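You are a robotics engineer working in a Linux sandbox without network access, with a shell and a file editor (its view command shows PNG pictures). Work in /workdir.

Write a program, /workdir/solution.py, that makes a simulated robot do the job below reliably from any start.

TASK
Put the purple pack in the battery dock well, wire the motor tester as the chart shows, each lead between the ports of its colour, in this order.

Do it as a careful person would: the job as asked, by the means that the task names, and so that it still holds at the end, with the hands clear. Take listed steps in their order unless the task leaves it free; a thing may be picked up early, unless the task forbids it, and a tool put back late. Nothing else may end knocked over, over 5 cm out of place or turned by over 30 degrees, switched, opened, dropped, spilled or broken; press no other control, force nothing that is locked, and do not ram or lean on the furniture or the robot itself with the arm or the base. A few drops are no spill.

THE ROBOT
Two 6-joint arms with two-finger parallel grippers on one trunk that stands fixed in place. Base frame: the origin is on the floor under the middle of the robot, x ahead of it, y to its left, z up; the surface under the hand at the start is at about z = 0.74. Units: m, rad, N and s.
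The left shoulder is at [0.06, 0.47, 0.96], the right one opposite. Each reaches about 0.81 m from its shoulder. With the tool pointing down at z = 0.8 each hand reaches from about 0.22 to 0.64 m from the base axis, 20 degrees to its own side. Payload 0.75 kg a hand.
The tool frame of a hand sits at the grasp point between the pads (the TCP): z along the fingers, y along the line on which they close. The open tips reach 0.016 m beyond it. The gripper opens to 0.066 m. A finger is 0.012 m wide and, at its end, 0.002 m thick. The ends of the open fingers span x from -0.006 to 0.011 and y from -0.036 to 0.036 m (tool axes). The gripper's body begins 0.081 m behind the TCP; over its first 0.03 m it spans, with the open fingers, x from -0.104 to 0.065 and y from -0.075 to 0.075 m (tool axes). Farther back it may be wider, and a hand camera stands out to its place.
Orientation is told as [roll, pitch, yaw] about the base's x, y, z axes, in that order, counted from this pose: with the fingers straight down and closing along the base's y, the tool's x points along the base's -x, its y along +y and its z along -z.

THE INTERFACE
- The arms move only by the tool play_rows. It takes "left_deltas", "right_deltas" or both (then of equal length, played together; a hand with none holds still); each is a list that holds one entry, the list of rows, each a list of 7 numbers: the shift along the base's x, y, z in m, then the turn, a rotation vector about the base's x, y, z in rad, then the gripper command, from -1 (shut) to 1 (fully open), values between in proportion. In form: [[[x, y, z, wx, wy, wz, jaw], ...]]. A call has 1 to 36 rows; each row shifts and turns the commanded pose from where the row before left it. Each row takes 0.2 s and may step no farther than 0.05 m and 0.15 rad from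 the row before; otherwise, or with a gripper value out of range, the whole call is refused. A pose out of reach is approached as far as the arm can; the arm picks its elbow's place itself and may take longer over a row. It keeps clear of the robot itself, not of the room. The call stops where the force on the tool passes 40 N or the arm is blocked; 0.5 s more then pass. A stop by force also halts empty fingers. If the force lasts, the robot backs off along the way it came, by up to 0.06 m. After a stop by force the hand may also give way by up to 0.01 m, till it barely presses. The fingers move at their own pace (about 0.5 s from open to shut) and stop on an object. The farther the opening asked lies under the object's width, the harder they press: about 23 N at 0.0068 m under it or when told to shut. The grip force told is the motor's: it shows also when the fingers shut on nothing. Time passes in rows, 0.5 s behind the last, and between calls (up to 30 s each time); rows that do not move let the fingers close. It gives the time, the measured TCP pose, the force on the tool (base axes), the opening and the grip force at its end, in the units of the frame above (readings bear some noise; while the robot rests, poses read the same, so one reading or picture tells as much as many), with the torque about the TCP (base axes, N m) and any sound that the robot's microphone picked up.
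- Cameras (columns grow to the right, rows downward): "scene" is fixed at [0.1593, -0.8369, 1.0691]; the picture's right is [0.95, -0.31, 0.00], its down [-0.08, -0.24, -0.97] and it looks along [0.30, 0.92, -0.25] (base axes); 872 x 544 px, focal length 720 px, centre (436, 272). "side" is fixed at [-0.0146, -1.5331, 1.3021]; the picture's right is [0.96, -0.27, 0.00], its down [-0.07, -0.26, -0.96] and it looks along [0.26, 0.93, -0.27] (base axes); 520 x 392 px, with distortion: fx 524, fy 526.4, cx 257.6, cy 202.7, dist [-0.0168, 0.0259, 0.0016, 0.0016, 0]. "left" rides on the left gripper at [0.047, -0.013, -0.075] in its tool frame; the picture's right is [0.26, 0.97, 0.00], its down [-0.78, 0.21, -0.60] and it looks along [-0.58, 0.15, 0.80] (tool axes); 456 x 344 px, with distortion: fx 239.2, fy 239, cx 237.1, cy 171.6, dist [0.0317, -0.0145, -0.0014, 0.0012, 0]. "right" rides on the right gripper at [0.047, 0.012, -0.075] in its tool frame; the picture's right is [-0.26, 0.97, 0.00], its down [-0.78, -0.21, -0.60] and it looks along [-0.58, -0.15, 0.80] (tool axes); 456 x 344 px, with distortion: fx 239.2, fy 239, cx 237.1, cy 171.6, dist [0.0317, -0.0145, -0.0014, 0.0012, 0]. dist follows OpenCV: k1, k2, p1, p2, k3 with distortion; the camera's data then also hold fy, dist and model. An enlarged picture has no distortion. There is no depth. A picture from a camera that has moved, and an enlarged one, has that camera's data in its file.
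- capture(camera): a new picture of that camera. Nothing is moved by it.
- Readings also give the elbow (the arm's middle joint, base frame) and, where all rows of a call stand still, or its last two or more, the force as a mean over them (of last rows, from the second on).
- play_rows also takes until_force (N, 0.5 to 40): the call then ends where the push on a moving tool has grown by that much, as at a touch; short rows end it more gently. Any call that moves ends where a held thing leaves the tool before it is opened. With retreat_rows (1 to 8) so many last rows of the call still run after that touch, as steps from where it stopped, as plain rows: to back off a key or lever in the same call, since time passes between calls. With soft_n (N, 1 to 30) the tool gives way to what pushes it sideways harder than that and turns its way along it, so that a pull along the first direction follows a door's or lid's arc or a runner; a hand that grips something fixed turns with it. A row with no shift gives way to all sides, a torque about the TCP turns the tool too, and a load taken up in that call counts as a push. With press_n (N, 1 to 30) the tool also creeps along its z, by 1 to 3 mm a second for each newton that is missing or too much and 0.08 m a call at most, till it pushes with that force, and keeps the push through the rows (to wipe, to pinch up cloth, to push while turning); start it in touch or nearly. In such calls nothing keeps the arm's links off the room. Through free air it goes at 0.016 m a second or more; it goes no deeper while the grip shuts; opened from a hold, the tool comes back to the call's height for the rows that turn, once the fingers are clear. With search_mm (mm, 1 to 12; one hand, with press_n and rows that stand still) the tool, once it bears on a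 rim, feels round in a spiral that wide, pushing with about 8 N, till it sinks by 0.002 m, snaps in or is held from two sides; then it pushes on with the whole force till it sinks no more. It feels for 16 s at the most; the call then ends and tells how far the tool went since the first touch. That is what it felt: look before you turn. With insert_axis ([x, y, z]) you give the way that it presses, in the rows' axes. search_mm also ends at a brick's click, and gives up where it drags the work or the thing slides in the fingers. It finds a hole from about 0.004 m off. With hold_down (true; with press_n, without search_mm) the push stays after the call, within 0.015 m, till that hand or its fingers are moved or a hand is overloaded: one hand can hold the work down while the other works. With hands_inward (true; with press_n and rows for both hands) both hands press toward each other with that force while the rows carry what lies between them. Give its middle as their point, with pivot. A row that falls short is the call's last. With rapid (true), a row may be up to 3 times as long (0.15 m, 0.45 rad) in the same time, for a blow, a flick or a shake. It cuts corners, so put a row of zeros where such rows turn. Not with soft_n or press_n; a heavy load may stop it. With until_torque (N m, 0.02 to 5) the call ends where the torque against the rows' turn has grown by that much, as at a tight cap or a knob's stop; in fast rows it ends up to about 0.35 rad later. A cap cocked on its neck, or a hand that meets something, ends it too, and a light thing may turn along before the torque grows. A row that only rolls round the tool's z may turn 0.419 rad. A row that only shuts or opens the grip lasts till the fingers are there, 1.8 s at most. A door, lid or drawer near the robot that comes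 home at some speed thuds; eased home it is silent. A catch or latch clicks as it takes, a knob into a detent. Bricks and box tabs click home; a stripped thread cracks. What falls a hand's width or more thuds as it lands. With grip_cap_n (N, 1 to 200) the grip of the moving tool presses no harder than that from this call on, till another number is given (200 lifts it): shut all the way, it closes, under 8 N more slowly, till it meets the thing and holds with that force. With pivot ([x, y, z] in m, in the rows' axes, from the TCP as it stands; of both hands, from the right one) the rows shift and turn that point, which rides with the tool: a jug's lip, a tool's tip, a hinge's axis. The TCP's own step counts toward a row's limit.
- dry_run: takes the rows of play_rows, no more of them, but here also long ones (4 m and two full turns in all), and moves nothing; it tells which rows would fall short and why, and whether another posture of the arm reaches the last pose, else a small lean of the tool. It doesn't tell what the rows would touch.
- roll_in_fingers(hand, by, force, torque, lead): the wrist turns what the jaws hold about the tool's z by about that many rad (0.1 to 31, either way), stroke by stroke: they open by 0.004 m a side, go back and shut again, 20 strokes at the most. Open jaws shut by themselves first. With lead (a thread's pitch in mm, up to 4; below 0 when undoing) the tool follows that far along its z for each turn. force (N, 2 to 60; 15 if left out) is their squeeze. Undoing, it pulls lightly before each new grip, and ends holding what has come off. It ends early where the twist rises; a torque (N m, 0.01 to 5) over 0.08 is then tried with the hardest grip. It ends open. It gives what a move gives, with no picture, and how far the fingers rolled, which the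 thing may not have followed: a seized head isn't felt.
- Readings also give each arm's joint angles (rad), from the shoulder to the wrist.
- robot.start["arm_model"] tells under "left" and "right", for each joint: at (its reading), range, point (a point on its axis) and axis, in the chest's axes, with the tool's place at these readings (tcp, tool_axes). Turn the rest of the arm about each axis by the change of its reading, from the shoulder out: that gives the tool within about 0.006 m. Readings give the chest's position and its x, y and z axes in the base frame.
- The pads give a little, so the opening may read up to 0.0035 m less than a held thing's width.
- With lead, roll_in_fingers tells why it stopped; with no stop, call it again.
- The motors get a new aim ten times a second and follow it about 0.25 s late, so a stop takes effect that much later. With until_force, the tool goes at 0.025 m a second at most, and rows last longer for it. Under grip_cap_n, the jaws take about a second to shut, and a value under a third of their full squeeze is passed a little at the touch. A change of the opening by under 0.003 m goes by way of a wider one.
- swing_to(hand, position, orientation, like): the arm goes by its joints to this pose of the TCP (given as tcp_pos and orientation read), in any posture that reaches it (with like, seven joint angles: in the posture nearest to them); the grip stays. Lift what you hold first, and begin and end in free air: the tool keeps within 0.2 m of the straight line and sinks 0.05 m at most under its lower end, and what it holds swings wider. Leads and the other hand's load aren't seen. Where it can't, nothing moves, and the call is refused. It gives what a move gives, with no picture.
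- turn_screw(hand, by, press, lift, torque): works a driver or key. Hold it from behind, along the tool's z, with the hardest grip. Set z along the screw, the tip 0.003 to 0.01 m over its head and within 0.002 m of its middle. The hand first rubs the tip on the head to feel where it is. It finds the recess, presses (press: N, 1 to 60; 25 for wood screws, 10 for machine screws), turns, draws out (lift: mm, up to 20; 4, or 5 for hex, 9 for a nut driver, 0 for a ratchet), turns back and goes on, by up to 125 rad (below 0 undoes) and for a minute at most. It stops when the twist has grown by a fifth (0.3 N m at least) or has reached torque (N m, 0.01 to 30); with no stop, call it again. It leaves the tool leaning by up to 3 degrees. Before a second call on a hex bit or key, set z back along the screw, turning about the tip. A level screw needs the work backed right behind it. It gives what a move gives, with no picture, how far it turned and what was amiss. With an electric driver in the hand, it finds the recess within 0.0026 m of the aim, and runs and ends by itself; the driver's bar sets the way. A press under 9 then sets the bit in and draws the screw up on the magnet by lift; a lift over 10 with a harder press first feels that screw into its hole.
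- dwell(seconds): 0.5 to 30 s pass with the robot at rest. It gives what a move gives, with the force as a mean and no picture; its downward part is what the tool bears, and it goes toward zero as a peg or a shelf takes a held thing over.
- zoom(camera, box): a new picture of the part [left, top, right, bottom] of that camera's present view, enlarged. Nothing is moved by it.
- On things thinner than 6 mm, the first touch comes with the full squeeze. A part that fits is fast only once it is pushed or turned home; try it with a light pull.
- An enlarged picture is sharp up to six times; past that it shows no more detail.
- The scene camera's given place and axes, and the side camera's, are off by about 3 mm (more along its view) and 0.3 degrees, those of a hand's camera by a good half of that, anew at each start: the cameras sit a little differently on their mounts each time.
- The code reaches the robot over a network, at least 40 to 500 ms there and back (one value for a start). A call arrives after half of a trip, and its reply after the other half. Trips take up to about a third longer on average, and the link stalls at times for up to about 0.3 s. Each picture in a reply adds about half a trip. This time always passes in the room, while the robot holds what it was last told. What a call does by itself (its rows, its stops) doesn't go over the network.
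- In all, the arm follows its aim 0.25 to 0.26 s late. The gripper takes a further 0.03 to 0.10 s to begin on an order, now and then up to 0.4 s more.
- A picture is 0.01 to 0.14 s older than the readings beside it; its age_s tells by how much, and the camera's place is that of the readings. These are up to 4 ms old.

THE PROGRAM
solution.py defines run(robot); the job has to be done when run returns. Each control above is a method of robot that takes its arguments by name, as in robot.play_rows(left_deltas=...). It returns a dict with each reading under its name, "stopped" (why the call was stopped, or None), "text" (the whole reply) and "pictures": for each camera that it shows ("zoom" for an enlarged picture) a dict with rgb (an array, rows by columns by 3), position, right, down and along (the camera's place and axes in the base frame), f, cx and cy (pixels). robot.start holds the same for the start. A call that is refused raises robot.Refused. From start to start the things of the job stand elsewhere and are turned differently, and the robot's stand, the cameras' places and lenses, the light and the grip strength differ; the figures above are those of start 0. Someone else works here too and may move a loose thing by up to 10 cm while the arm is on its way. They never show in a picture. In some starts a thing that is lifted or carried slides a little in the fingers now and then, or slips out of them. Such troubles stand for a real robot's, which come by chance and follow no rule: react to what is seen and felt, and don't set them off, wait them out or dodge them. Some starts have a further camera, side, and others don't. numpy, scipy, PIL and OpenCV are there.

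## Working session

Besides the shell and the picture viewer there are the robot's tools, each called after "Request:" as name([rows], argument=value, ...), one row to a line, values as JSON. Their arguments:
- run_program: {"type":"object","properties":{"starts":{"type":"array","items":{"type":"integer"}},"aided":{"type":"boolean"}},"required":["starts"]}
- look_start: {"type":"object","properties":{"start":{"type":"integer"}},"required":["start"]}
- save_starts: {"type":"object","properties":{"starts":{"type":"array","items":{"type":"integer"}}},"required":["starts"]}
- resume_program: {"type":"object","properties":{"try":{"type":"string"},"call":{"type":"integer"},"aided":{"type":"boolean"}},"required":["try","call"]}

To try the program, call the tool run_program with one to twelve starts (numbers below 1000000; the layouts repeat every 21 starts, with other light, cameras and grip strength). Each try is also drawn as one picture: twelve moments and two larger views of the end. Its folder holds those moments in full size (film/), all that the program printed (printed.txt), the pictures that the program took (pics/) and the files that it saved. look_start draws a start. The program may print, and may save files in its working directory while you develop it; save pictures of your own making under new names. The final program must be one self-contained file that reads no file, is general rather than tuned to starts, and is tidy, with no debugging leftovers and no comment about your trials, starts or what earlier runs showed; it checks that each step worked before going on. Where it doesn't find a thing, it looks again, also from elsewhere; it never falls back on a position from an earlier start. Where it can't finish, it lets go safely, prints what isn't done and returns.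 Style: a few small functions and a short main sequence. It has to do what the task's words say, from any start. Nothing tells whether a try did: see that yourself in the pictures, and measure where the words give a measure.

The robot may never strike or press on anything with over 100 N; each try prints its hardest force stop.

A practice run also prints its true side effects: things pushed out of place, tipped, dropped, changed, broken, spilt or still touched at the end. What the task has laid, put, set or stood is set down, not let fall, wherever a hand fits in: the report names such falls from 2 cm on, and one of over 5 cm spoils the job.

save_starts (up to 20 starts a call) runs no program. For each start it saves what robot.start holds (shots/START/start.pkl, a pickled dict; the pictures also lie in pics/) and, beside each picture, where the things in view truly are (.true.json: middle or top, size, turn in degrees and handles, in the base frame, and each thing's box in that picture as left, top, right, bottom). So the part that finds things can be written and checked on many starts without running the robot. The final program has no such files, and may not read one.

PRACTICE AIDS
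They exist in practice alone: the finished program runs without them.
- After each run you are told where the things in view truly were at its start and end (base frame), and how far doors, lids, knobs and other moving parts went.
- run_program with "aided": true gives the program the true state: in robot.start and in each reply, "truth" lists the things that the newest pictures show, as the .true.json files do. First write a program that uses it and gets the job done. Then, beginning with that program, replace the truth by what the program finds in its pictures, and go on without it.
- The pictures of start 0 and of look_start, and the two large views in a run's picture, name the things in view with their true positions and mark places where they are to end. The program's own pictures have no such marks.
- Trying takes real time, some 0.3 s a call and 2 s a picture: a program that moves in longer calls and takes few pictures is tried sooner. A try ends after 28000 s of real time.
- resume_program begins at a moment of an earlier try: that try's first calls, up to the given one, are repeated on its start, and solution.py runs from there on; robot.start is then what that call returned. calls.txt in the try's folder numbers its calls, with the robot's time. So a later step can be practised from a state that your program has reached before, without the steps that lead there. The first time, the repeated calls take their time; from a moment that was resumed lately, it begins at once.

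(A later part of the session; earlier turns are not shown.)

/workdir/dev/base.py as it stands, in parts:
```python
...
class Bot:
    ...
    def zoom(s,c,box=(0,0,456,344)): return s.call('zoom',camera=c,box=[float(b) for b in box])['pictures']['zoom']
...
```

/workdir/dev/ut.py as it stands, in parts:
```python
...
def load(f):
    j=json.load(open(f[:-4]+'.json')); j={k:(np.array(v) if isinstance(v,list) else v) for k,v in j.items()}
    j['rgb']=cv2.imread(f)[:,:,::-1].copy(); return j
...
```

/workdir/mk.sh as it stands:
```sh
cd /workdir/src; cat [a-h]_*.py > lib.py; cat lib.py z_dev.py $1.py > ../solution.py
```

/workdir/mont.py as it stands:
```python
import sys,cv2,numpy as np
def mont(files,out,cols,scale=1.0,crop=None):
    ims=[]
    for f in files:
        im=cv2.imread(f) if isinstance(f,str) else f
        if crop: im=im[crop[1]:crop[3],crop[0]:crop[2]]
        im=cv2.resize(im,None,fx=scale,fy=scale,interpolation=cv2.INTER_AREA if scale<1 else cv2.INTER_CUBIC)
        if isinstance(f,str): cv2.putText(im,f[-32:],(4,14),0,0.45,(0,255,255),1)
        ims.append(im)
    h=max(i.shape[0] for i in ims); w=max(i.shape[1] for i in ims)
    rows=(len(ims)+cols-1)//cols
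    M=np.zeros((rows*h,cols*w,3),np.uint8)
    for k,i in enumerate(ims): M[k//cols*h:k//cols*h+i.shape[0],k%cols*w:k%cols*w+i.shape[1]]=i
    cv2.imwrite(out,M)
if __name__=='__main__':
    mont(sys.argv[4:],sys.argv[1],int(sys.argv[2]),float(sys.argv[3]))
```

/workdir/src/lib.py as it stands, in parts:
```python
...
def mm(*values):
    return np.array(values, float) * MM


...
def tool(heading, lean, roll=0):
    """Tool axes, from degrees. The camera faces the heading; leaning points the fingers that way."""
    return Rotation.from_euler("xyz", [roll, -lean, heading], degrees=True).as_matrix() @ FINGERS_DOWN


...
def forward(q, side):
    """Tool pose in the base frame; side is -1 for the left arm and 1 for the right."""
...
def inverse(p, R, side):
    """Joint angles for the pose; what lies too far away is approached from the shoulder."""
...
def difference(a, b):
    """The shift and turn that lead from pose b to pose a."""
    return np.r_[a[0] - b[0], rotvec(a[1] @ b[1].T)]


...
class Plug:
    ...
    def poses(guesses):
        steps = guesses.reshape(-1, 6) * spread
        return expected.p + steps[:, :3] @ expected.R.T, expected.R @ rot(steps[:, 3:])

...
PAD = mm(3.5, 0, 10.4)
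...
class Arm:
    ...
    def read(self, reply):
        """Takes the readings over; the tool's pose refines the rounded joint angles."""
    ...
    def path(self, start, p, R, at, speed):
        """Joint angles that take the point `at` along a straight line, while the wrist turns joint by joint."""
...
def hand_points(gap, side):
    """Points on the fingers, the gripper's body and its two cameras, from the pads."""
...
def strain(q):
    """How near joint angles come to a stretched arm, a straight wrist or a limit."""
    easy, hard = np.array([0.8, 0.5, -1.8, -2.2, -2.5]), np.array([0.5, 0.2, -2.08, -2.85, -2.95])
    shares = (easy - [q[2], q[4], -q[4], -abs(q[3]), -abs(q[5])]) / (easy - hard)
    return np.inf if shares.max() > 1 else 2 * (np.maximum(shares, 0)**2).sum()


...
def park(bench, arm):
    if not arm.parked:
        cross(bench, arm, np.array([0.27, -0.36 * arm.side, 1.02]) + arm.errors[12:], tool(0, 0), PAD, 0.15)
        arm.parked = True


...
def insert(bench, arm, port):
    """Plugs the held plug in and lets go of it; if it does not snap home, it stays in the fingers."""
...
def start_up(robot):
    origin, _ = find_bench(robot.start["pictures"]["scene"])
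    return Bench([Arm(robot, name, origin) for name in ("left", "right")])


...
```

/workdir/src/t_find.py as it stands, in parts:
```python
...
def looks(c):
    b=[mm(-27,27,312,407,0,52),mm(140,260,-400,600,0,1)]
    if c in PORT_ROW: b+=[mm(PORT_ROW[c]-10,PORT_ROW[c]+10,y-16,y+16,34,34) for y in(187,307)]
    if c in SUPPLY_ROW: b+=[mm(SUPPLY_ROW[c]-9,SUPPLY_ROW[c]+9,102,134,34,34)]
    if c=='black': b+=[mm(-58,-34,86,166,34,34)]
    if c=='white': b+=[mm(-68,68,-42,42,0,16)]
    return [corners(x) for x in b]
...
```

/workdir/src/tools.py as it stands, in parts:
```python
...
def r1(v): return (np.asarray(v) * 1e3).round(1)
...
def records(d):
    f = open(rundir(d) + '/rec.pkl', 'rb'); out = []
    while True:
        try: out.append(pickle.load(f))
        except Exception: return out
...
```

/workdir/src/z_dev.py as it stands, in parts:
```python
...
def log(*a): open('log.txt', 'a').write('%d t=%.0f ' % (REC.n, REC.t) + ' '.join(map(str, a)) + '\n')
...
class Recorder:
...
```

```bash
cd /workdir/src; sed -n '668,673p' ../runs/025_start45/calls.txt | cut -c1-400; cat > t_tmp.py <<'E'
from tools import *
for run, ns in (('025_45', (668, 669, 670, 671)), ('025_53', (479, 481, 482, 499, 500))):
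    for r in records(run):
        if r['n'] in ns and r['kind'] == 'call' and r['name'] != 'zoom':
            d = r['r']; print(run, r['n'], r['name'], {k: v for k, v in d.items() if 'left' not in k and 'chest' not in k})
        if r['n'] in ns and r['kind'] == 'follow': print('   goal', r['path'][-1], 'q', r['q'])
E
python3 t_tmp.py; ls ../runs/025_start45 ../runs/025_start45/film | head -50 | tr '\n' ' '
```

```text
668 1092.6 s zoom
669 1097.2 s play_rows
670 1098.2 s play_rows
671 1099.2 s play_rows
672 1100.2 s play_rows
673 1101.2 s play_rows
025_45 669 play_rows {'stopped': None, 't': 1097.2, 'right_tcp_pos': [0.2537, 0.0055, 0.7701], 'right_orientation': [0.074, 0.349, -1.492], 'right_contact_force': [-1.3, -1.9, 1.8], 'right_wrist_torque': [-0.04, 0.04, 0.03], 'right_finger_gap': 0.0223, 'right_grip_force': 0.0, 'right_joint angles': [1.145, 0.646, 0.0, 1.682, 0.218, 0.48, 2.473], 'right_elbow': [0.1575, -0.264, 1.1647], 'right hand out of reach, approached as far as the arm can': "row 1 (row 1: the arm would meet the robot's body; short by 0.005 m and 0.017 rad)", "right joints allow a turn about the tool's z of": [0.524, -5.411], 'stops so far': '1, the hardest at 40 N'}
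   goal [1.151  0.6818 1.6471 0.19   0.4943 2.5007] q [1.145  0.6458 1.6829 0.2183 0.4802 2.4731]
025_45 670 play_rows {'stopped': None, 't': 1098.2, 'right_tcp_pos': [0.2537, 0.0057, 0.7701], 'right_orientation': [0.075, 0.349, -1.492], 'right_contact_force': [-1.0, -2.8, 1.6], 'right_wrist_torque': [-0.03, 0.02, 0.05], 'right_finger_gap': 0.0223, 'right_grip_force': 0.1, 'right_joint angles': [1.145, 0.648, 0.0, 1.682, 0.218, 0.48, 2.473], 'right_elbow': [0.1575, -0.264, 1.1647], 'right hand out of reach, approached as far as the arm can': "row 1 (row 1: the arm would meet the robot's body; short by 0.005 m and 0.0 rad)", "right joints allow a turn about the tool's z of": [0.524, -5.411], 'stops so far': '1, the hardest at 40 N'}
   goal [1.1506 0.6866 1.6475 0.198  0.4873 2.4922] q [1.1453 0.6462 1.6824 0.2177 0.4797 2.4738]
025_45 671 play_rows {'stopped': None, 't': 1099.2, 'right_tcp_pos': [0.2537, 0.0058, 0.7701], 'right_orientation': [0.075, 0.349, -1.492], 'right_contact_force': [-0.8, -1.9, 1.2], 'right_wrist_torque': [-0.01, 0.05, 0.05], 'right_finger_gap': 0.0223, 'right_grip_force': 0.0, 'right_joint angles': [1.145, 0.648, 0.0, 1.681, 0.218, 0.478, 2.473], 'right_elbow': [0.1533, -0.2606, 1.1641], "right joints allow a turn about the tool's z of": [0.524, -5.411], 'stops so far': '1, the hardest at 40 N'}
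   goal [1.1506 0.6866 1.6475 0.1978 0.4874 2.4924] q [1.1454 0.6464 1.6822 0.2177 0.4794 2.4739]
025_53 479 swing_to {'stopped': None, 't': 699.5, 'right_tcp_pos': [0.2184, 0.1132, 0.8006], 'right_orientation': [0.012, -0.279, 1.113], 'right_contact_force': [-1.1, -2.7, -1.3], 'right_wrist_torque': [0.02, 0.02, -0.01], 'right_finger_gap': 0.0215, 'right_grip_force': 0.1, 'right_joint angles': [1.321, 0.89, 0.0, 1.054, -0.056, 0.922, 0.232], 'right_elbow': [0.1283, -0.2089, 1.1026]}
025_53 481 play_rows {'stopped': None, 't': 703.8, 'right_tcp_pos': [0.2211, 0.1175, 0.793], 'right_orientation': [0.007, -0.285, 1.166], 'right_contact_force': [-1.2, -6.4, 1.3], 'right_wrist_torque': [-0.07, 0.03, -0.01], 'right_finger_gap': 0.0213, 'right_grip_force': 0.0, 'right_joint angles': [1.314, 0.918, 0.0, 1.03, -0.042, 0.913, 0.168], 'right_elbow': [0.1283, -0.2059, 1.0941], 'right hand out of reach, approached as far as the arm can': "row 3 (row 3: the arm would meet the robot's body; short by 0.004 m and 0.035 rad)", "right joints allow a turn about the tool's z of": [2.793, -0.873]}
   goal [ 1.2945  0.9877  0.9989  0.0288  0.8408 -0.1017] q [ 1.3143  0.9167  1.0303 -0.0432  0.9124  0.1688]
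025_53 482 swing_to {'stopped': None, 't': 704.6, 'right_tcp_pos': [0.2213, 0.1174, 0.7932], 'right_orientation': [0.007, -0.283, 1.168], 'right_contact_force': [0.8, 2.8, -0.3], 'right_wrist_torque': [-0.05, 0.02, 0.03], 'right_finger_gap': 0.0219, 'right_grip_force': 0.0, 'right_joint angles': [1.314, 0.918, 0.0, 1.028, -0.044, 0.915, 0.166], 'right_elbow': [0.1283, -0.2059, 1.0941]}
025_53 499 play_rows {'stopped': None, 't': 737.5, 'right_tcp_pos': [0.2258, 0.1281, 0.7694], 'right_orientation': [-0.012, -0.358, 1.398], 'right_contact_force': [-1.9, -9.5, 5.8], 'right_wrist_torque': [-0.01, 0.27, 0.17], 'right_finger_gap': 0.0219, 'right_grip_force': 0.1, 'right_joint angles': [1.292, 0.955, 0.0, 1.058, 0.035, 0.773, -0.126], 'right_elbow': [0.1367, -0.202, 1.0834], "right joints allow a turn about the tool's z of": [0.0, 0.0]}
   goal [ 1.2911  0.9645  1.0592  0.0396  0.7592 -0.1294] q [ 1.2923  0.9544  1.0574  0.0359  0.7728 -0.1249]
025_53 500 play_rows {'stopped': None, 't': 738.3, 'right_tcp_pos': [0.2258, 0.1283, 0.7693], 'right_orientation': [-0.012, -0.36, 1.398], 'right_contact_force': [-2.0, -9.1, 5.4], 'right_wrist_torque': [-0.02, 0.3, 0.18], 'right_finger_gap': 0.0219, 'right_grip_force': 0.0, 'right_joint angles': [1.292, 0.955, 0.0, 1.056, 0.035, 0.773, -0.126], 'right_elbow': [0.1372, -0.2012, 1.0819], 'right hand out of reach, approached as far as the arm can': "row 1 (row 1: the arm would meet the robot's body; short by 0.007 m and 0.0 rad)", "right joints allow a turn about the tool's z of": [0.0, 0.0]}
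   goal [ 1.2923  0.969   1.0574  0.0351  0.7543 -0.1249] q [ 1.2923  0.955   1.0567  0.0361  0.7715 -0.125 ]
../runs/025_start45: calls.txt film film.png log.txt pics printed.txt rec.pkl snap_130.pkl snap_15.pkl snap_182.pkl snap_216.pkl snap_271.pkl snap_348.pkl snap_38.pkl snap_400.pkl snap_434.pkl snap_486.pkl snap_500.pkl snap_573.pkl snap_625.pkl snap_662.pkl snap_674.pkl snap_689.pkl snap_703.pkl snap_717.pkl snap_76.pkl snap_761.pkl snap_803.pkl snap_827.pkl solution.py  ../runs/025_start45/film: 00_0s.png 01_45s.png 02_107s.png 03_162s.png 04_228s.png 05_360s.png 06_503s.png 07_766s.png 08_900s.png 09_1056s.png 10_1308s.png 11_1514s.png 
```

```bash
cd /workdir; python3 -c "
import cv2
a=cv2.imread('start0/pics/000_side.png'); a=(255*(a/255.)**.55).astype('uint8'); cv2.imwrite('v/a.png',cv2.resize(a,None,fx=1.8,fy=1.8,interpolation=cv2.INTER_CUBIC))"; cat > src/x7.py <<'E'
def run(robot):
    robot = Recorder(robot); bench = start_up(robot); rng = np.random.default_rng(1); out = []
    for arm in bench.arms: park(bench, arm)
    for arm in bench.arms:
        n = 0
        while n < (260 if arm.side > 0 else 80):
            p = np.array([rng.uniform(.16, .33), rng.uniform(-.25, .2) * arm.side, rng.choice([.75, .75, .80, .87, .95])]); R = tool(rng.uniform(-180, 180), rng.uniform(-45, 45), rng.uniform(-15, 15))
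            q = inverse(p, R, arm.side)
            if strain(q) > 2 or np.linalg.norm(forward(q, arm.side)[0] - p) > 1e-3: continue
            q0 = inverse(p + mm(90, -60 * arm.side, 60), R, arm.side)
            if strain(q0) > 4: continue
            n += 1; start = arm.command; poses = [arm.aim] + [forward(start + (q0 - start) * t, arm.side) for t in (.25, .5, .75, 1)] + [(p, R)]
            rows = [[*np.round(difference(b, a), 4).tolist(), 0] for a, b in zip(poses, poses[1:])]
            r = robot.robot.dry_run(**{arm.name + '_deltas': [rows]}); out.append((arm.side, p, R, q, r['text']))
            if n < 4: print(r)
    pickle.dump(out, open('dry.pkl', 'wb'))
E
sh mk.sh x7
```

```text
(no output)
```

View /workdir/v/a.png

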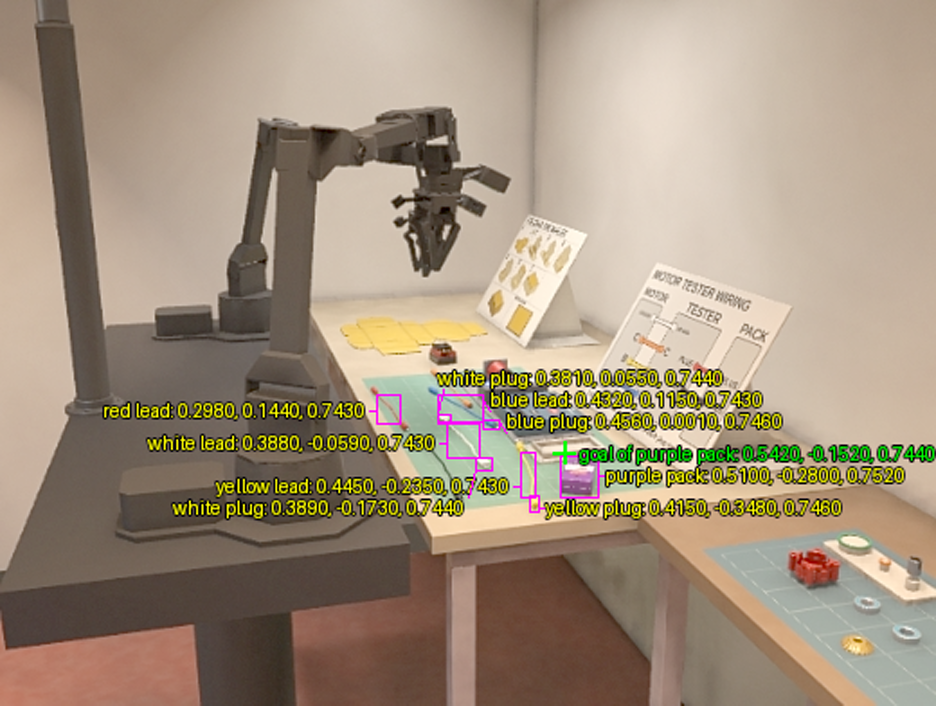

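Request:
run_program(starts=[53], aided=true)

```text
start 53: the program ran to its end; ended at 50 s after 344 calls; force stops 0; side effects: none; picture: runs/026_start53/film.png
truly, at the start (base frame, m): purple pack middle [0.607, -0.259, 0.752], turned 105.0 degrees; battery dock well top [0.492, -0.152, 0.744], turned -90.0 degrees; blue lead middle [0.383, 0.211, 0.743]; blue plug middle [0.364, 0.326, 0.746], turned 8.0 degrees; blue plug middle [0.396, 0.095, 0.746], turned -172.0 degrees; yellow lead middle [0.364, -0.169, 0.743]; yellow plug middle [0.351, -0.053, 0.746], turned 5.0 degrees; yellow plug middle [0.37, -0.285, 0.746], turned -175.0 degrees; orange lead middle [0.328, 0.236, 0.743]; orange plug middle [0.318, 0.352, 0.746], turned 4.0 degrees; orange plug middle [0.333, 0.12, 0.746], turned -176.0 degrees; white lead middle [0.271, -0.157, 0.743]; white plug middle [0.291, -0.045, 0.744], turned -12.0 degrees; white plug middle [0.246, -0.269, 0.744], turned 168.0 degrees; red lead middle [0.255, 0.238, 0.743]; red plug middle [0.276, 0.35, 0.746], turned -12.0 degrees
truly, at the end (base frame, m): purple pack middle [0.607, -0.259, 0.752], turned 105.0 degrees; battery dock well top [0.492, -0.152, 0.744], turned -90.0 degrees; blue lead middle [0.383, 0.211, 0.743]; blue plug middle [0.364, 0.326, 0.746], turned 8.0 degrees; blue plug middle [0.396, 0.095, 0.746], turned -172.0 degrees; yellow lead middle [0.364, -0.169, 0.743]; yellow plug middle [0.351, -0.053, 0.746], turned 5.0 degrees; yellow plug middle [0.37, -0.285, 0.746], turned -175.0 degrees; orange lead middle [0.328, 0.236, 0.743]; orange plug middle [0.318, 0.352, 0.746], turned 4.0 degrees; orange plug middle [0.333, 0.12, 0.746], turned -176.0 degrees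; white lead middle [0.271, -0.157, 0.743]; white plug middle [0.291, -0.045, 0.744], turned -12.0 degrees; white plug middle [0.246, -0.269, 0.744], turned 168.0 degrees; red lead middle [0.255, 0.238, 0.743]; red plug middle [0.276, 0.35, 0.746], turned -12.0 degrees
ry row is in reach', 'every row is in reach': '', 'truth': [{'name': 'purple pack', 'centre': [0.607, -0.259, 0.752], 'size': [0.047, 0.096, 0.025], 'yaw': 105.0, 'tilt': 0, 'foot_top_z': [0.74, 0.765]}, {'name': 'battery dock well', 'top': [0.492, -0.152, 0.744], 'size': [0.05, 0.099], 'yaw': -90.0}, {'name': 'blue lead', 'centre': [0.383, 0.211, 0.743], 'corners': [[0.367, 0.304, 0.745], [0.393, 0.116, 0.745], [0.393, 0.116, 0.745], [0.367, 0.304, 0.745]], 'top_z': 0.746}, {'name': 'blue plug', 'centre': [0.364, 0.326, 0.746], 'size': [0.011, 0.011, 0.047], 'yaw': 8.0, 'tilt': 90, 'foot_top_z': [0.74, 0.751]}, {'name': 'blue plug', 'centre': [0.396, 0.095, 0.746], 'size': [0.011, 0.011, 0.047], 'yaw': -172.0, 'tilt': 90, 'foot_top_z': [0.74, 0.751]}, {'name': 'yellow lead', 'centre': [0.364, -0.169, 0.743], 'corners': [[0.353, -0.074, 0.745], [0.369, -0.264, 0.745], [0.369, -0.264, 0.745], [0.353, -0.074, 0.745]], 'top_z': 0.746}, {'name': 'yellow plug', 'centre': [0.351, -0.053, 0.746], 'size': [0.011, 0.011, 0.047], 'yaw': 5.0, 'tilt': 90, 'foot_top_z': [0.74, 0.751]}, {'name': 'yellow plug', 'centre': [0.37, -0.285, 0.746], 'size': [0.011, 0.011, 0.047], 'yaw': -175.0, 'tilt': 90, 'foot_top_z': [0.74, 0.751]}, {'name': 'orange lead', 'centre': [0.328, 0.236, 0.743], 'corners': [[0.319, 0.331, 0.745], [0.332, 0.141, 0.745], [0.332, 0.141, 0.745], [0.319, 0.331, 0.745]], 'top_z': 0.746}, {'name': 'orange plug', 'centre': [0.318, 0.352, 0.746], 'size': [0.011, 0.011, 0.047], 'yaw': 4.0, 'tilt': 90, 'foot_top_z':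 [0.74, 0.751]}, {'name': 'orange plug', 'centre': [0.333, 0.12, 0.746], 'size': [0.011, 0.011, 0.047], 'yaw': -176.0, 'tilt': 90, 'foot_top_z': [0.74, 0.751]}, {'name': 'white lead', 'centre': [0.271, -0.157, 0.743], 'corners': [[0.25, -0.25, 0.744], [0.25, -0.25, 0.744], [0.287, -0.064, 0.744], [0.287, -0.064, 0.744]], 'top_z': 0.744}, {'name': 'white plug', 'centre': [0.291, -0.045, 0.744], 'size': [0.016, 0.009, 0.042], 'yaw': -12.0, 'tilt': 90, 'foot_top_z': [0.74, 0.749]}, {'name': 'white plug', 'centre': [0.246, -0.269, 0.744], 'size': [0.016, 0.009, 0.042], 'yaw': 168.0, 'tilt': 90, 'foot_top_z': [0.74, 0.749]}, {'name': 'red lead', 'centre': [0.255, 0.238, 0.743], 'corners': [[0.232, 0.145, 0.745], [0.232, 0.145, 0.745], [0.272, 0.331, 0.745], [0.272, 0.331, 0.745]], 'top_z': 0.746}, {'name': 'red plug', 'centre': [0.276, 0.35, 0.746], 'size': [0.011, 0.011, 0.042], 'yaw': -12.0, 'tilt': 90, 'foot_top_z': [0.74, 0.751]}], 'pictures': {}}
```

```bash
cd /workdir/src; cat > t_body.py <<'E'
from tools import *
D = pickle.load(open('/workdir/runs/026_start53/dry.pkl', 'rb'))
import collections, re
print(collections.Counter(re.sub(r'[\d.]+', '#', d[4])[:110] for d in D).most_common(8))
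bad = np.array(["robot's body" in d[4] for d in D]); print(bad.sum(), len(D))
P = np.array([d[1] + (hand_points(.033, d[0]) + PAD) @ d[2].T for d in D])
def dist(P, x, z0, z1):
    o = np.stack([P[..., 0] - x, np.maximum(P[..., 2] - z1, z0 - P[..., 2])], -1)
    return (np.linalg.norm(np.maximum(o, 0), axis=2) + np.minimum(o.max(2), 0)).min(1)
res = []
for x in np.arange(.12, .22, .005):
    for z1 in np.arange(.8, .92, .01):
        for z0 in (0, .75, .78):
            d = dist(P, x, z0, z1); thr = np.sort(d[bad])[-1]
            res.append(((d[~bad] < thr).sum(), round(x, 3), z0, round(z1, 2), round(thr, 3)))
res.sort(); print(res[:12])
_, x, z0, z1, thr = res[0]; d = dist(P, x, z0, z1); print(r1(np.sort(d[bad])[-12:]), r1(np.sort(d[~bad])[:25]))
E
python3 t_body.py
```

```text
[('every row is in reach', 232), ("right hand would fall short: row # (row #: the arm would meet the robot's body; short by # m and # rad; no cle", 78), ("left hand would fall short: row # (row #: the arm would meet the robot's body; short by # m and # rad; no clea", 26), ("right hand would fall short: row #, # (row #: the arm would meet the robot's body; short by # m and # rad; no ", 2), ("left hand would fall short: row #, # (row #: the arm would meet the robot's body; short by # m and # rad; no c", 1), ('right hand would fall short: row # (row #: joint # at its end (# is at the shoulder); short by # m and # rad; ', 1)]
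107 340
[(8, 0.215, 0.78, 0.85, -0.025), (11, 0.205, 0.78, 0.84, -0.015), (12, 0.165, 0, 0.8, 0.028), (12, 0.165, 0.75, 0.8, 0.028), (12, 0.165, 0.78, 0.8, 0.028), (12, 0.175, 0, 0.81, 0.017), (12, 0.175, 0.75, 0.81, 0.017), (12, 0.175, 0.78, 0.81, 0.017), (12, 0.195, 0.78, 0.83, -0.005), (12, 0.215, 0.75, 0.85, -0.025), (13, 0.16, 0, 0.8, 0.033), (13, 0.16, 0.75, 0.8, 0.033)]
[-31.8 -31.7 -31.7 -31.2 -31.1 -30.4 -30.4 -30.2 -29.2 -27.4 -27.1 -25.3] [-32.2 -31.2 -29.4 -28.1 -27.8 -26.2 -26.1 -25.3 -24.7 -23.8 -23.4 -23.1 -22.8 -22.6 -22.2 -22.1 -21.1 -20.9 -20.6 -20.4 -20.3 -20.3 -20.2 -20.  -19.8]
```

```bash
cd /workdir/src; awk '$1>=536 && $1<=574' ../runs/025_start45/log.txt | grep -v found | cut -c1-150
```

```text
537 t=880     look right pic 111 42 corr [-0.1 0.0 0.1] at [-101.5 101.3 64.2] 0/5/0 gap 10.0
537 t=880   held [4.3 0.1 17.2] slant 62 yaw -0.2 s0.41 tip err [12.6 -168.7 41.8] true slant 70
541 t=892     look right pic 112 False corr [0.0 0.0 0.0] at [11.2 87.2 81.9] 0/62/-1 gap 10.0
542 t=892     look right pic 113 False corr [0.0 0.0 0.0] at [11.2 87.2 81.9] 0/62/-1 gap 10.0
542 t=892   held [5.5 0.1 16.0] slant 62 yaw -0.2 s0.39 tip err [66.6 43.5 49.6] true slant -9
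544 t=895     look right pic 114 False corr [0.0 0.0 0.0] at [12.6 90.1 74.4] 0/62/0 gap 10.0
544 t=895   held [5.0 0.4 16.0] slant 62 yaw -0.1 s0.43 tip err [66.4 47.5 40.7] true slant -16
546 t=898       shift to [18.0 93.8 39.0] off [-0.5 -3.5 -3.5]
547 t=900       shift to [18.0 92.6 37.0] off [0.5 -0.3 -0.9]
548 t=900       shift to [18.0 92.0 35.5] off [0.5 0.4 0.9]
549 t=902       shift to [18.0 92.0 31.0] off [0.8 -0.1 2.2]
550 t=902       push 1.5 to [18.8 91.9 29.5] off [0.1 0.3 3.5] F [1.3, 0.5, 2.1] gap 10.0
551 t=904       push 4.0 to [18.9 92.2 29.5] off [0.3 0.0 1.0] F [5.3, 3.2, 3.5] gap 10.0
551 t=904   IN HOLE [1.2 0.2 -3.5]
552 t=905       push 2.0 to [18.0 92.0 28.0] off [1.2 0.2 2.1] F [6.5, 5.4, 2.7] gap 10.0
553 t=906       push 4.5 to [18.0 92.0 27.6] off [1.2 0.2 2.3] F [7.0, 7.5, 5.2] gap 10.0
554 t=907       push 7.0 to [18.0 92.0 27.4] off [-0.6 -0.4 1.7] F [9.2, 9.0, 6.2] gap 10.1
555 t=908       push 9.5 to [18.0 92.0 26.6] off [-1.9 -0.3 2.0] F [7.9, 6.5, 9.5] gap 10.0
556 t=909       push 12.0 to [18.0 92.0 26.1] off [-4.8 -0.1 1.5] F [6.8, 3.8, 14.0] gap 10.0
557 t=910       push 12.0 to [18.0 92.0 25.1] off [-4.8 0.1 2.2] F [5.8, 2.9, 15.1] gap 10.0
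558 t=911       push 14.5 to [18.0 92.0 24.8] off [-6.5 0.6 1.4] F [5.8, 3.0, 19.2] gap 10.0
559 t=912       push 14.5 to [18.0 92.0 23.7] off [-7.0 0.6 2.2] F [4.3, 1.1, 20.3] gap 10.0
560 t=913       push 17.0 to [18.0 92.0 23.3] off [-9.3 1.2 0.8] F [2.9, 0.3, 25.7] gap 10.0
561 t=914       push 17.0 to [18.0 92.0 21.6] off [-9.8 1.5 2.2] F [2.5, -0.3, 24.3] gap 10.0
562 t=915       push 19.5 to [18.0 92.0 21.3] off [-11.7 2.0 -0.1] F [5.8, 0.7, 26.2] gap 10.3
563 t=916       push 19.5 to [18.0 92.0 18.7] off [-12.0 2.5 1.5] F [4.6, 1.5, 26.9] gap 9.9
564 t=917       push 19.5 to [18.0 92.0 17.7] off [-12.0 3.0 2.1] F [4.0, 1.5, 27.9] gap 9.8
565 t=918       push 22.0 to [18.0 92.0 17.3] off [-13.7 3.8 -1.0] F [7.4, 4.0, 26.3] gap 10.0
566 t=919       push 22.0 to [18.0 92.0 15.3] off [-13.8 3.9 0.7] F [4.5, -0.2, 30.1] gap 9.9
567 t=920       push 0.0 to [3.6 91.8 42.9] off [1.0 -0.4 1.1] F [1.4, -0.4, 1.0] gap 9.9
567 t=920   HOME [-12.9 3.2 -8.0]
568 t=922    ! {'stopped': 'stopped in row 4 (right hand): the force on the tool passed its limit at 40 N (the readings are from after the stop); the 
569 t=923 ** SETBACK stopped in row 4 (right hand): the force on the tool passed its limit at 40 N (the readings are from after the stop); the command
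570 t=925    ! {'stopped': 'stopped in row 4 (right hand): the held thing left the tool; the commanded pose is now the measured one'}
571 t=926 ** SETBACK stopped in row 4 (right hand): the held thing left the tool; the commanded pose is now the measured one
572 t=928    grip 18 gap 17.9 [6.4 87.9 65.7]
573 t=929 == PLUG red tester cpu 133
```

```bash
cd /workdir/src; awk '$1>=92 && $1<=112' ../runs/025_start53/log.txt | grep -v found | cut -c1-150
```

```text
92 t=157       shift to [48.0 212.0 31.0] off [0.4 0.2 2.4]
93 t=158       push 1.5 to [48.4 212.2 29.5] off [-0.0 -0.2 2.2] F [-0.6, 1.4, 5.3] gap 14.7
94 t=158       push 4.0 to [48.4 212.0 29.5] off [0.0 0.1 0.4] F [1.9, 0.9, 6.4] gap 14.7
94 t=158   IN HOLE [0.4 0.1 -4.1]
95 t=159       push 2.0 to [48.0 212.0 27.4] off [0.6 0.4 1.7] F [-1.8, 1.8, 7.9] gap 14.7
96 t=160       push 4.5 to [48.0 212.0 26.6] off [0.3 0.3 0.1] F [2.0, -1.0, 7.2] gap 14.7
97 t=161       push 4.5 to [48.0 212.0 24.2] off [0.0 0.5 1.7] F [1.4, 0.0, 7.4] gap 14.7
98 t=162       push 7.0 to [48.0 212.0 23.4] off [-0.0 0.7 1.7] F [4.0, -1.0, 9.6] gap 14.7
99 t=162       push 9.5 to [48.0 212.0 22.5] off [0.0 0.6 2.4] F [4.2, -0.6, 12.9] gap 14.7
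100 t=163       push 12.0 to [48.0 212.0 22.4] off [0.1 0.7 2.7] F [5.7, 0.1, 15.7] gap 14.7
101 t=164       push 14.5 to [48.0 212.0 22.7] off [-0.2 0.5 2.4] F [7.0, -1.5, 18.9] gap 14.7
102 t=165       push 17.0 to [48.0 212.0 22.6] off [-0.8 0.2 2.1] F [7.0, -2.5, 25.1] gap 14.7
103 t=166       push 19.5 to [48.0 212.0 22.2] off [-2.2 -0.7 1.6] F [4.7, 0.8, 29.7] gap 14.8
104 t=167       push 22.0 to [48.0 212.0 21.3] off [-2.8 -1.1 2.0] F [6.0, 0.6, 33.1] gap 15.2
105 t=168       push 22.0 to [48.0 212.0 22.4] off [-3.0 -1.1 0.9] F [7.1, -2.2, 33.3] gap 15.2
106 t=169       push 0.0 to [47.0 213.0 48.6] off [-0.3 0.0 0.8] F [-0.8, -1.9, 3.2] gap 15.2
106 t=169   HOME [-3.2 -1.1 -1.0]
107 t=170    ! {'heard': 'pop'}
108 t=170     look left pic 27 False corr [0.0 0.0 0.0] at [47.5 214.7 79.7] 11/47/-9 gap 15.0
108 t=170   held [4.4 0.6 11.5] slant 41 yaw -0.8 s0.43 tip err [4.8 -2.0 0.3] true slant 57
112 t=183     look left pic 28 31 corr [0.2 0.1 -0.0] at [49.8 212.6 78.6] 0/41/1 gap 15.0
```

```bash
cd /workdir/src; cat > t_press.py <<'E'
import glob, re, sys, numpy as np, collections
rows = collections.defaultdict(list); loc = collections.defaultdict(list)
for d in sorted(sum((glob.glob('/workdir/runs/%s*' % r) for r in sys.argv[1:]), [])):
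    L = open(d + '/log.txt').read().split('\n'); looks = []
    for i, l in enumerate(L):
        if '== PLUG' in l: cur = l.split()[4:6]
        if ' look ' in l: looks.append(l.split('pic ')[1].split()[1])
        if 'IN HOLE' in l:
            loc[tuple(cur)].append('/'.join(x.replace('False', 'F') for x in looks[-3:])); seq = []; snap = None
            for m in L[i + 1:]:
                if 'HOME' in m: break
                if 'snap' in m: snap = len(seq)
                if ' push ' in m:
                    v = re.findall(r'\[([^\]]*)\]', m); to, off = (np.array(x.split(), float) for x in v[:2]); seq.append((float(m.split()[3]), off[0], off[1], to[2] + off[2]))
            if snap is not None and 0 < snap < len(seq) - 1:
                home = 34 - (13.9 if cur[0] in ('orange', 'yellow', 'blue') else 9) - 5 * (cur[1] == 'pack')
                rows['jack' if cur[0] in ('orange', 'yellow', 'blue') else 'usb' if cur[0] == 'white' else 'barrel'].append((seq[snap][0], np.hypot(*seq[snap][1:3]), seq[snap - 1][3] - home, seq[snap][3] - home, seq[-2][3] - home))
            else: print(d[-11:], cur, 'snap', snap, len(seq))
np.set_printoptions(precision=1, suppress=True, linewidth=150)
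for k, v in rows.items():
    v = np.array(v); print(k, len(v)); 
    for j, name in enumerate(('force', 'drift', 'z before', 'z at snap', 'z end')): print('   ', name, np.percentile(v[:, j], [0, 10, 50, 90, 100]))
for k, v in loc.items(): print(k, ' '.join(v))
E
python3 t_press.py 020 024 025
```

```text
025_start45 ['red', 'tester'] snap None 16
025_start53 ['white', 'tester'] snap None 12
usb 28
    force [ 4.5  7.   9.5 12.  12. ]
    drift [0.1 0.3 1.  2.  2.1]
    z before [0.4 1.2 2.2 4.  4.4]
    z at snap [-1.3 -0.4  0.6  1.4  1.8]
    z end [-2.4 -0.6  0.2  1.2  1.5]
jack 84
    force [ 4.5  4.5  7.   9.5 14.5]
    drift [0.3 0.5 1.1 2.  2.4]
    z before [1.2 1.6 2.3 4.1 4.5]
    z at snap [-1.4 -0.2  0.4  1.3  1.6]
    z end [-1.7 -0.5  0.   0.7  1.3]
barrel 49
    force [ 4.5  4.5  7.   9.5 14.5]
    drift [0.2 0.4 1.  2.8 3.8]
    z before [0.2 0.9 1.9 3.9 6.6]
    z at snap [-1.6 -0.8 -0.1  1.   5.8]
    z end [-2.  -0.9 -0.3  0.5  5.1]
('white', 'tester') 27/F/16 23/14/16 32/F/15 38/20/19 31/F/F 24/14/16 34/F/19 26/F/13 29/F/14 50/17/21 24/F/13 22/F/12 27/F/12 31/13/16 21/F/14
('white', 'motor') 23/14/14 22/12/17 28/14/19 40/22/22 37/21/22 21/12/15 31/15/25 25/15/20 19/F/15 127/84/63 11/F/11 19/F/15 21/13/14 16/F/11
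('orange', 'motor') 37/26/32 35/26/26 41/24/26 30/23/25 53/31/34 32/22/22 49/31/32 43/27/30 29/15/22 46/26/30 25/20/19 28/18/20 35/24/28 22/15/17
('orange', 'tester') 29/14/25 23/11/19 25/F/23 36/19/23 53/26/33 26/14/21 46/23/38 36/18/24 34/17/23 49/24/33 23/14/22 32/21/27 30/17/24 24/15/20
('yellow', 'motor') 31/22/22 41/32/32 51/32/35 20/16/16 57/32/37 40/30/30 44/32/28 50/32/37 51/35/38 59/39/39 42/31/35 40/19/20 47/32/37 27/14/18
('yellow', 'tester') 50/29/39 37/20/30 37/20/26 54/38/37 52/29/38 39/21/33 48/27/34 46/28/36 45/26/36 61/35/43 45/27/33 53/30/40 46/25/29 32/19/29
('blue', 'motor') 31/22/18 37/31/26 44/31/29 41/29/25 59/41/42 33/26/26 58/41/43 42/30/25 43/32/35 44/29/25 40/33/34 37/25/26 47/33/34 39/28/29
('blue', 'tester') 46/40/38 40/27/27 62/47/50 55/37/45 73/52/58 50/36/37 87/60/64 65/43/48 51/35/38 89/59/59 39/29/27 41/34/22 58/40/44 44/34/36
('red', 'pack') 10/F/F 27/F/F F/F/F 32/F/12 36/F/F 25/F/F 26/F/F 28/F/F 37/F/F 24/F/F 25/F/F 56/26/27 21/F/F
('red', 'tester') 21/F/19 34/15/14 32/11/18 26/12/12 32/16/21 F/F/F 27/13/16 22/F/14 33/12/14 38/F/15 21/14/14 23/12/10 40/12/15
('black', 'pack') 63/35/29 68/40/45 31/17/14 57/33/35 55/28/26 65/37/38 66/34/27 73/39/45 63/38/43 60/39/41 65/36/37 84/50/41
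('black', 'tester') 59/30/31 48/22/23 57/34/36 48/26/16 57/29/34 51/30/28 59/30/28 56/24/27 51/26/19 41/28/26 48/27/27 84/38/33
```

```bash
cd /workdir/src; cat > x7.py <<'E'
def run(robot):
    robot.zoom(camera='right', box=[0, 0, 456, 344])
    robot.zoom(camera='scene', box=[400, 230, 640, 390])
E
sh ../mk.sh x7; sed -i 's/^def run(robot):\n    _run//' ../solution.py
```

```text
(no output)
```

Request:
resume_program(try="025_start45", call=567, aided=true)

```text
start 45: the program ran to its end; ended at 909 s after 2 calls; force stops 0; side effects: rig red lead b is still touched; picture: runs/027_start45/film.png
truly, at the start (base frame, m): purple pack middle [0.466, -0.238, 0.752], turned 43.0 degrees; battery dock well top [0.492, -0.102, 0.744], turned -90.0 degrees; blue lead middle [0.393, 0.28, 0.743]; blue plug middle [0.392, 0.397, 0.746], turned -1.0 degrees; blue plug middle [0.389, 0.164, 0.746], turned 179.0 degrees; yellow lead middle [0.385, -0.033, 0.743]; yellow plug middle [0.39, 0.083, 0.746], turned -4.0 degrees; yellow plug middle [0.373, -0.149, 0.746], turned 176.0 degrees; orange lead middle [0.313, 0.262, 0.743]; orange plug middle [0.325, 0.378, 0.746], turned -7.0 degrees; orange plug middle [0.294, 0.147, 0.746], turned 173.0 degrees; white lead middle [0.356, -0.164, 0.743]; white plug middle [0.346, -0.05, 0.744], turned 3.0 degrees; white plug middle [0.359, -0.278, 0.744], turned -177.0 degrees; red lead middle [0.262, 0.198, 0.743]; red plug middle [0.285, 0.31, 0.746], turned -13.0 degrees
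truly, at the end (base frame, m): purple pack middle [0.495, -0.102, 0.761], turned -89.0 degrees; battery dock well top [0.492, -0.102, 0.744], turned -90.0 degrees; blue lead middle [0.462, 0.217, 0.786]; blue plug middle [0.444, 0.18, 0.784], turned 90.0 degrees; blue plug middle [0.402, 0.275, 0.746], turned -24.0 degrees; yellow lead middle [0.476, 0.162, 0.81]; yellow plug middle [0.476, 0.18, 0.784], turned 103.0 degrees; yellow plug middle [0.476, 0.11, 0.784], turned -42.0 degrees; orange lead middle [0.539, 0.175, 0.799]; orange plug middle [0.493, 0.094, 0.78], turned 121.0 degrees; orange plug middle [0.531, 0.192, 0.78], turned -38.0 degrees; white lead middle [0.539, 0.124, 0.819]; white plug middle [0.54, 0.11, 0.786], turned 91.0 degrees; white plug middle [0.54, 0.18, 0.786], turned 91.0 degrees; red lead middle [0.499, -0.028, 0.785]; red plug middle [0.426, -0.069, 0.75], turned -64.0 degrees
```

```bash
cd /workdir/src; ls ../runs/027*/pics | tail -4; python3 - <<'E'
import glob,cv2,sys
sys.path.insert(0,'/workdir')
from mont import mont
f=sorted(glob.glob('/workdir/runs/027*/pics/*.png'))[-2:]
g=sorted(glob.glob('/workdir/runs/025_start45/pics/*.png'),key=lambda f:int(f.split('/')[-1].split('_')[0])); g=[x for x in g if '/000_' not in x]
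mont([cv2.resize(cv2.imread(x),(560,420)) for x in [g[111],g[113]]+f],'/workdir/v/a.png',2)
E
```

```text
621_zoom.json
621_zoom.png
622_zoom.json
622_zoom.png
```

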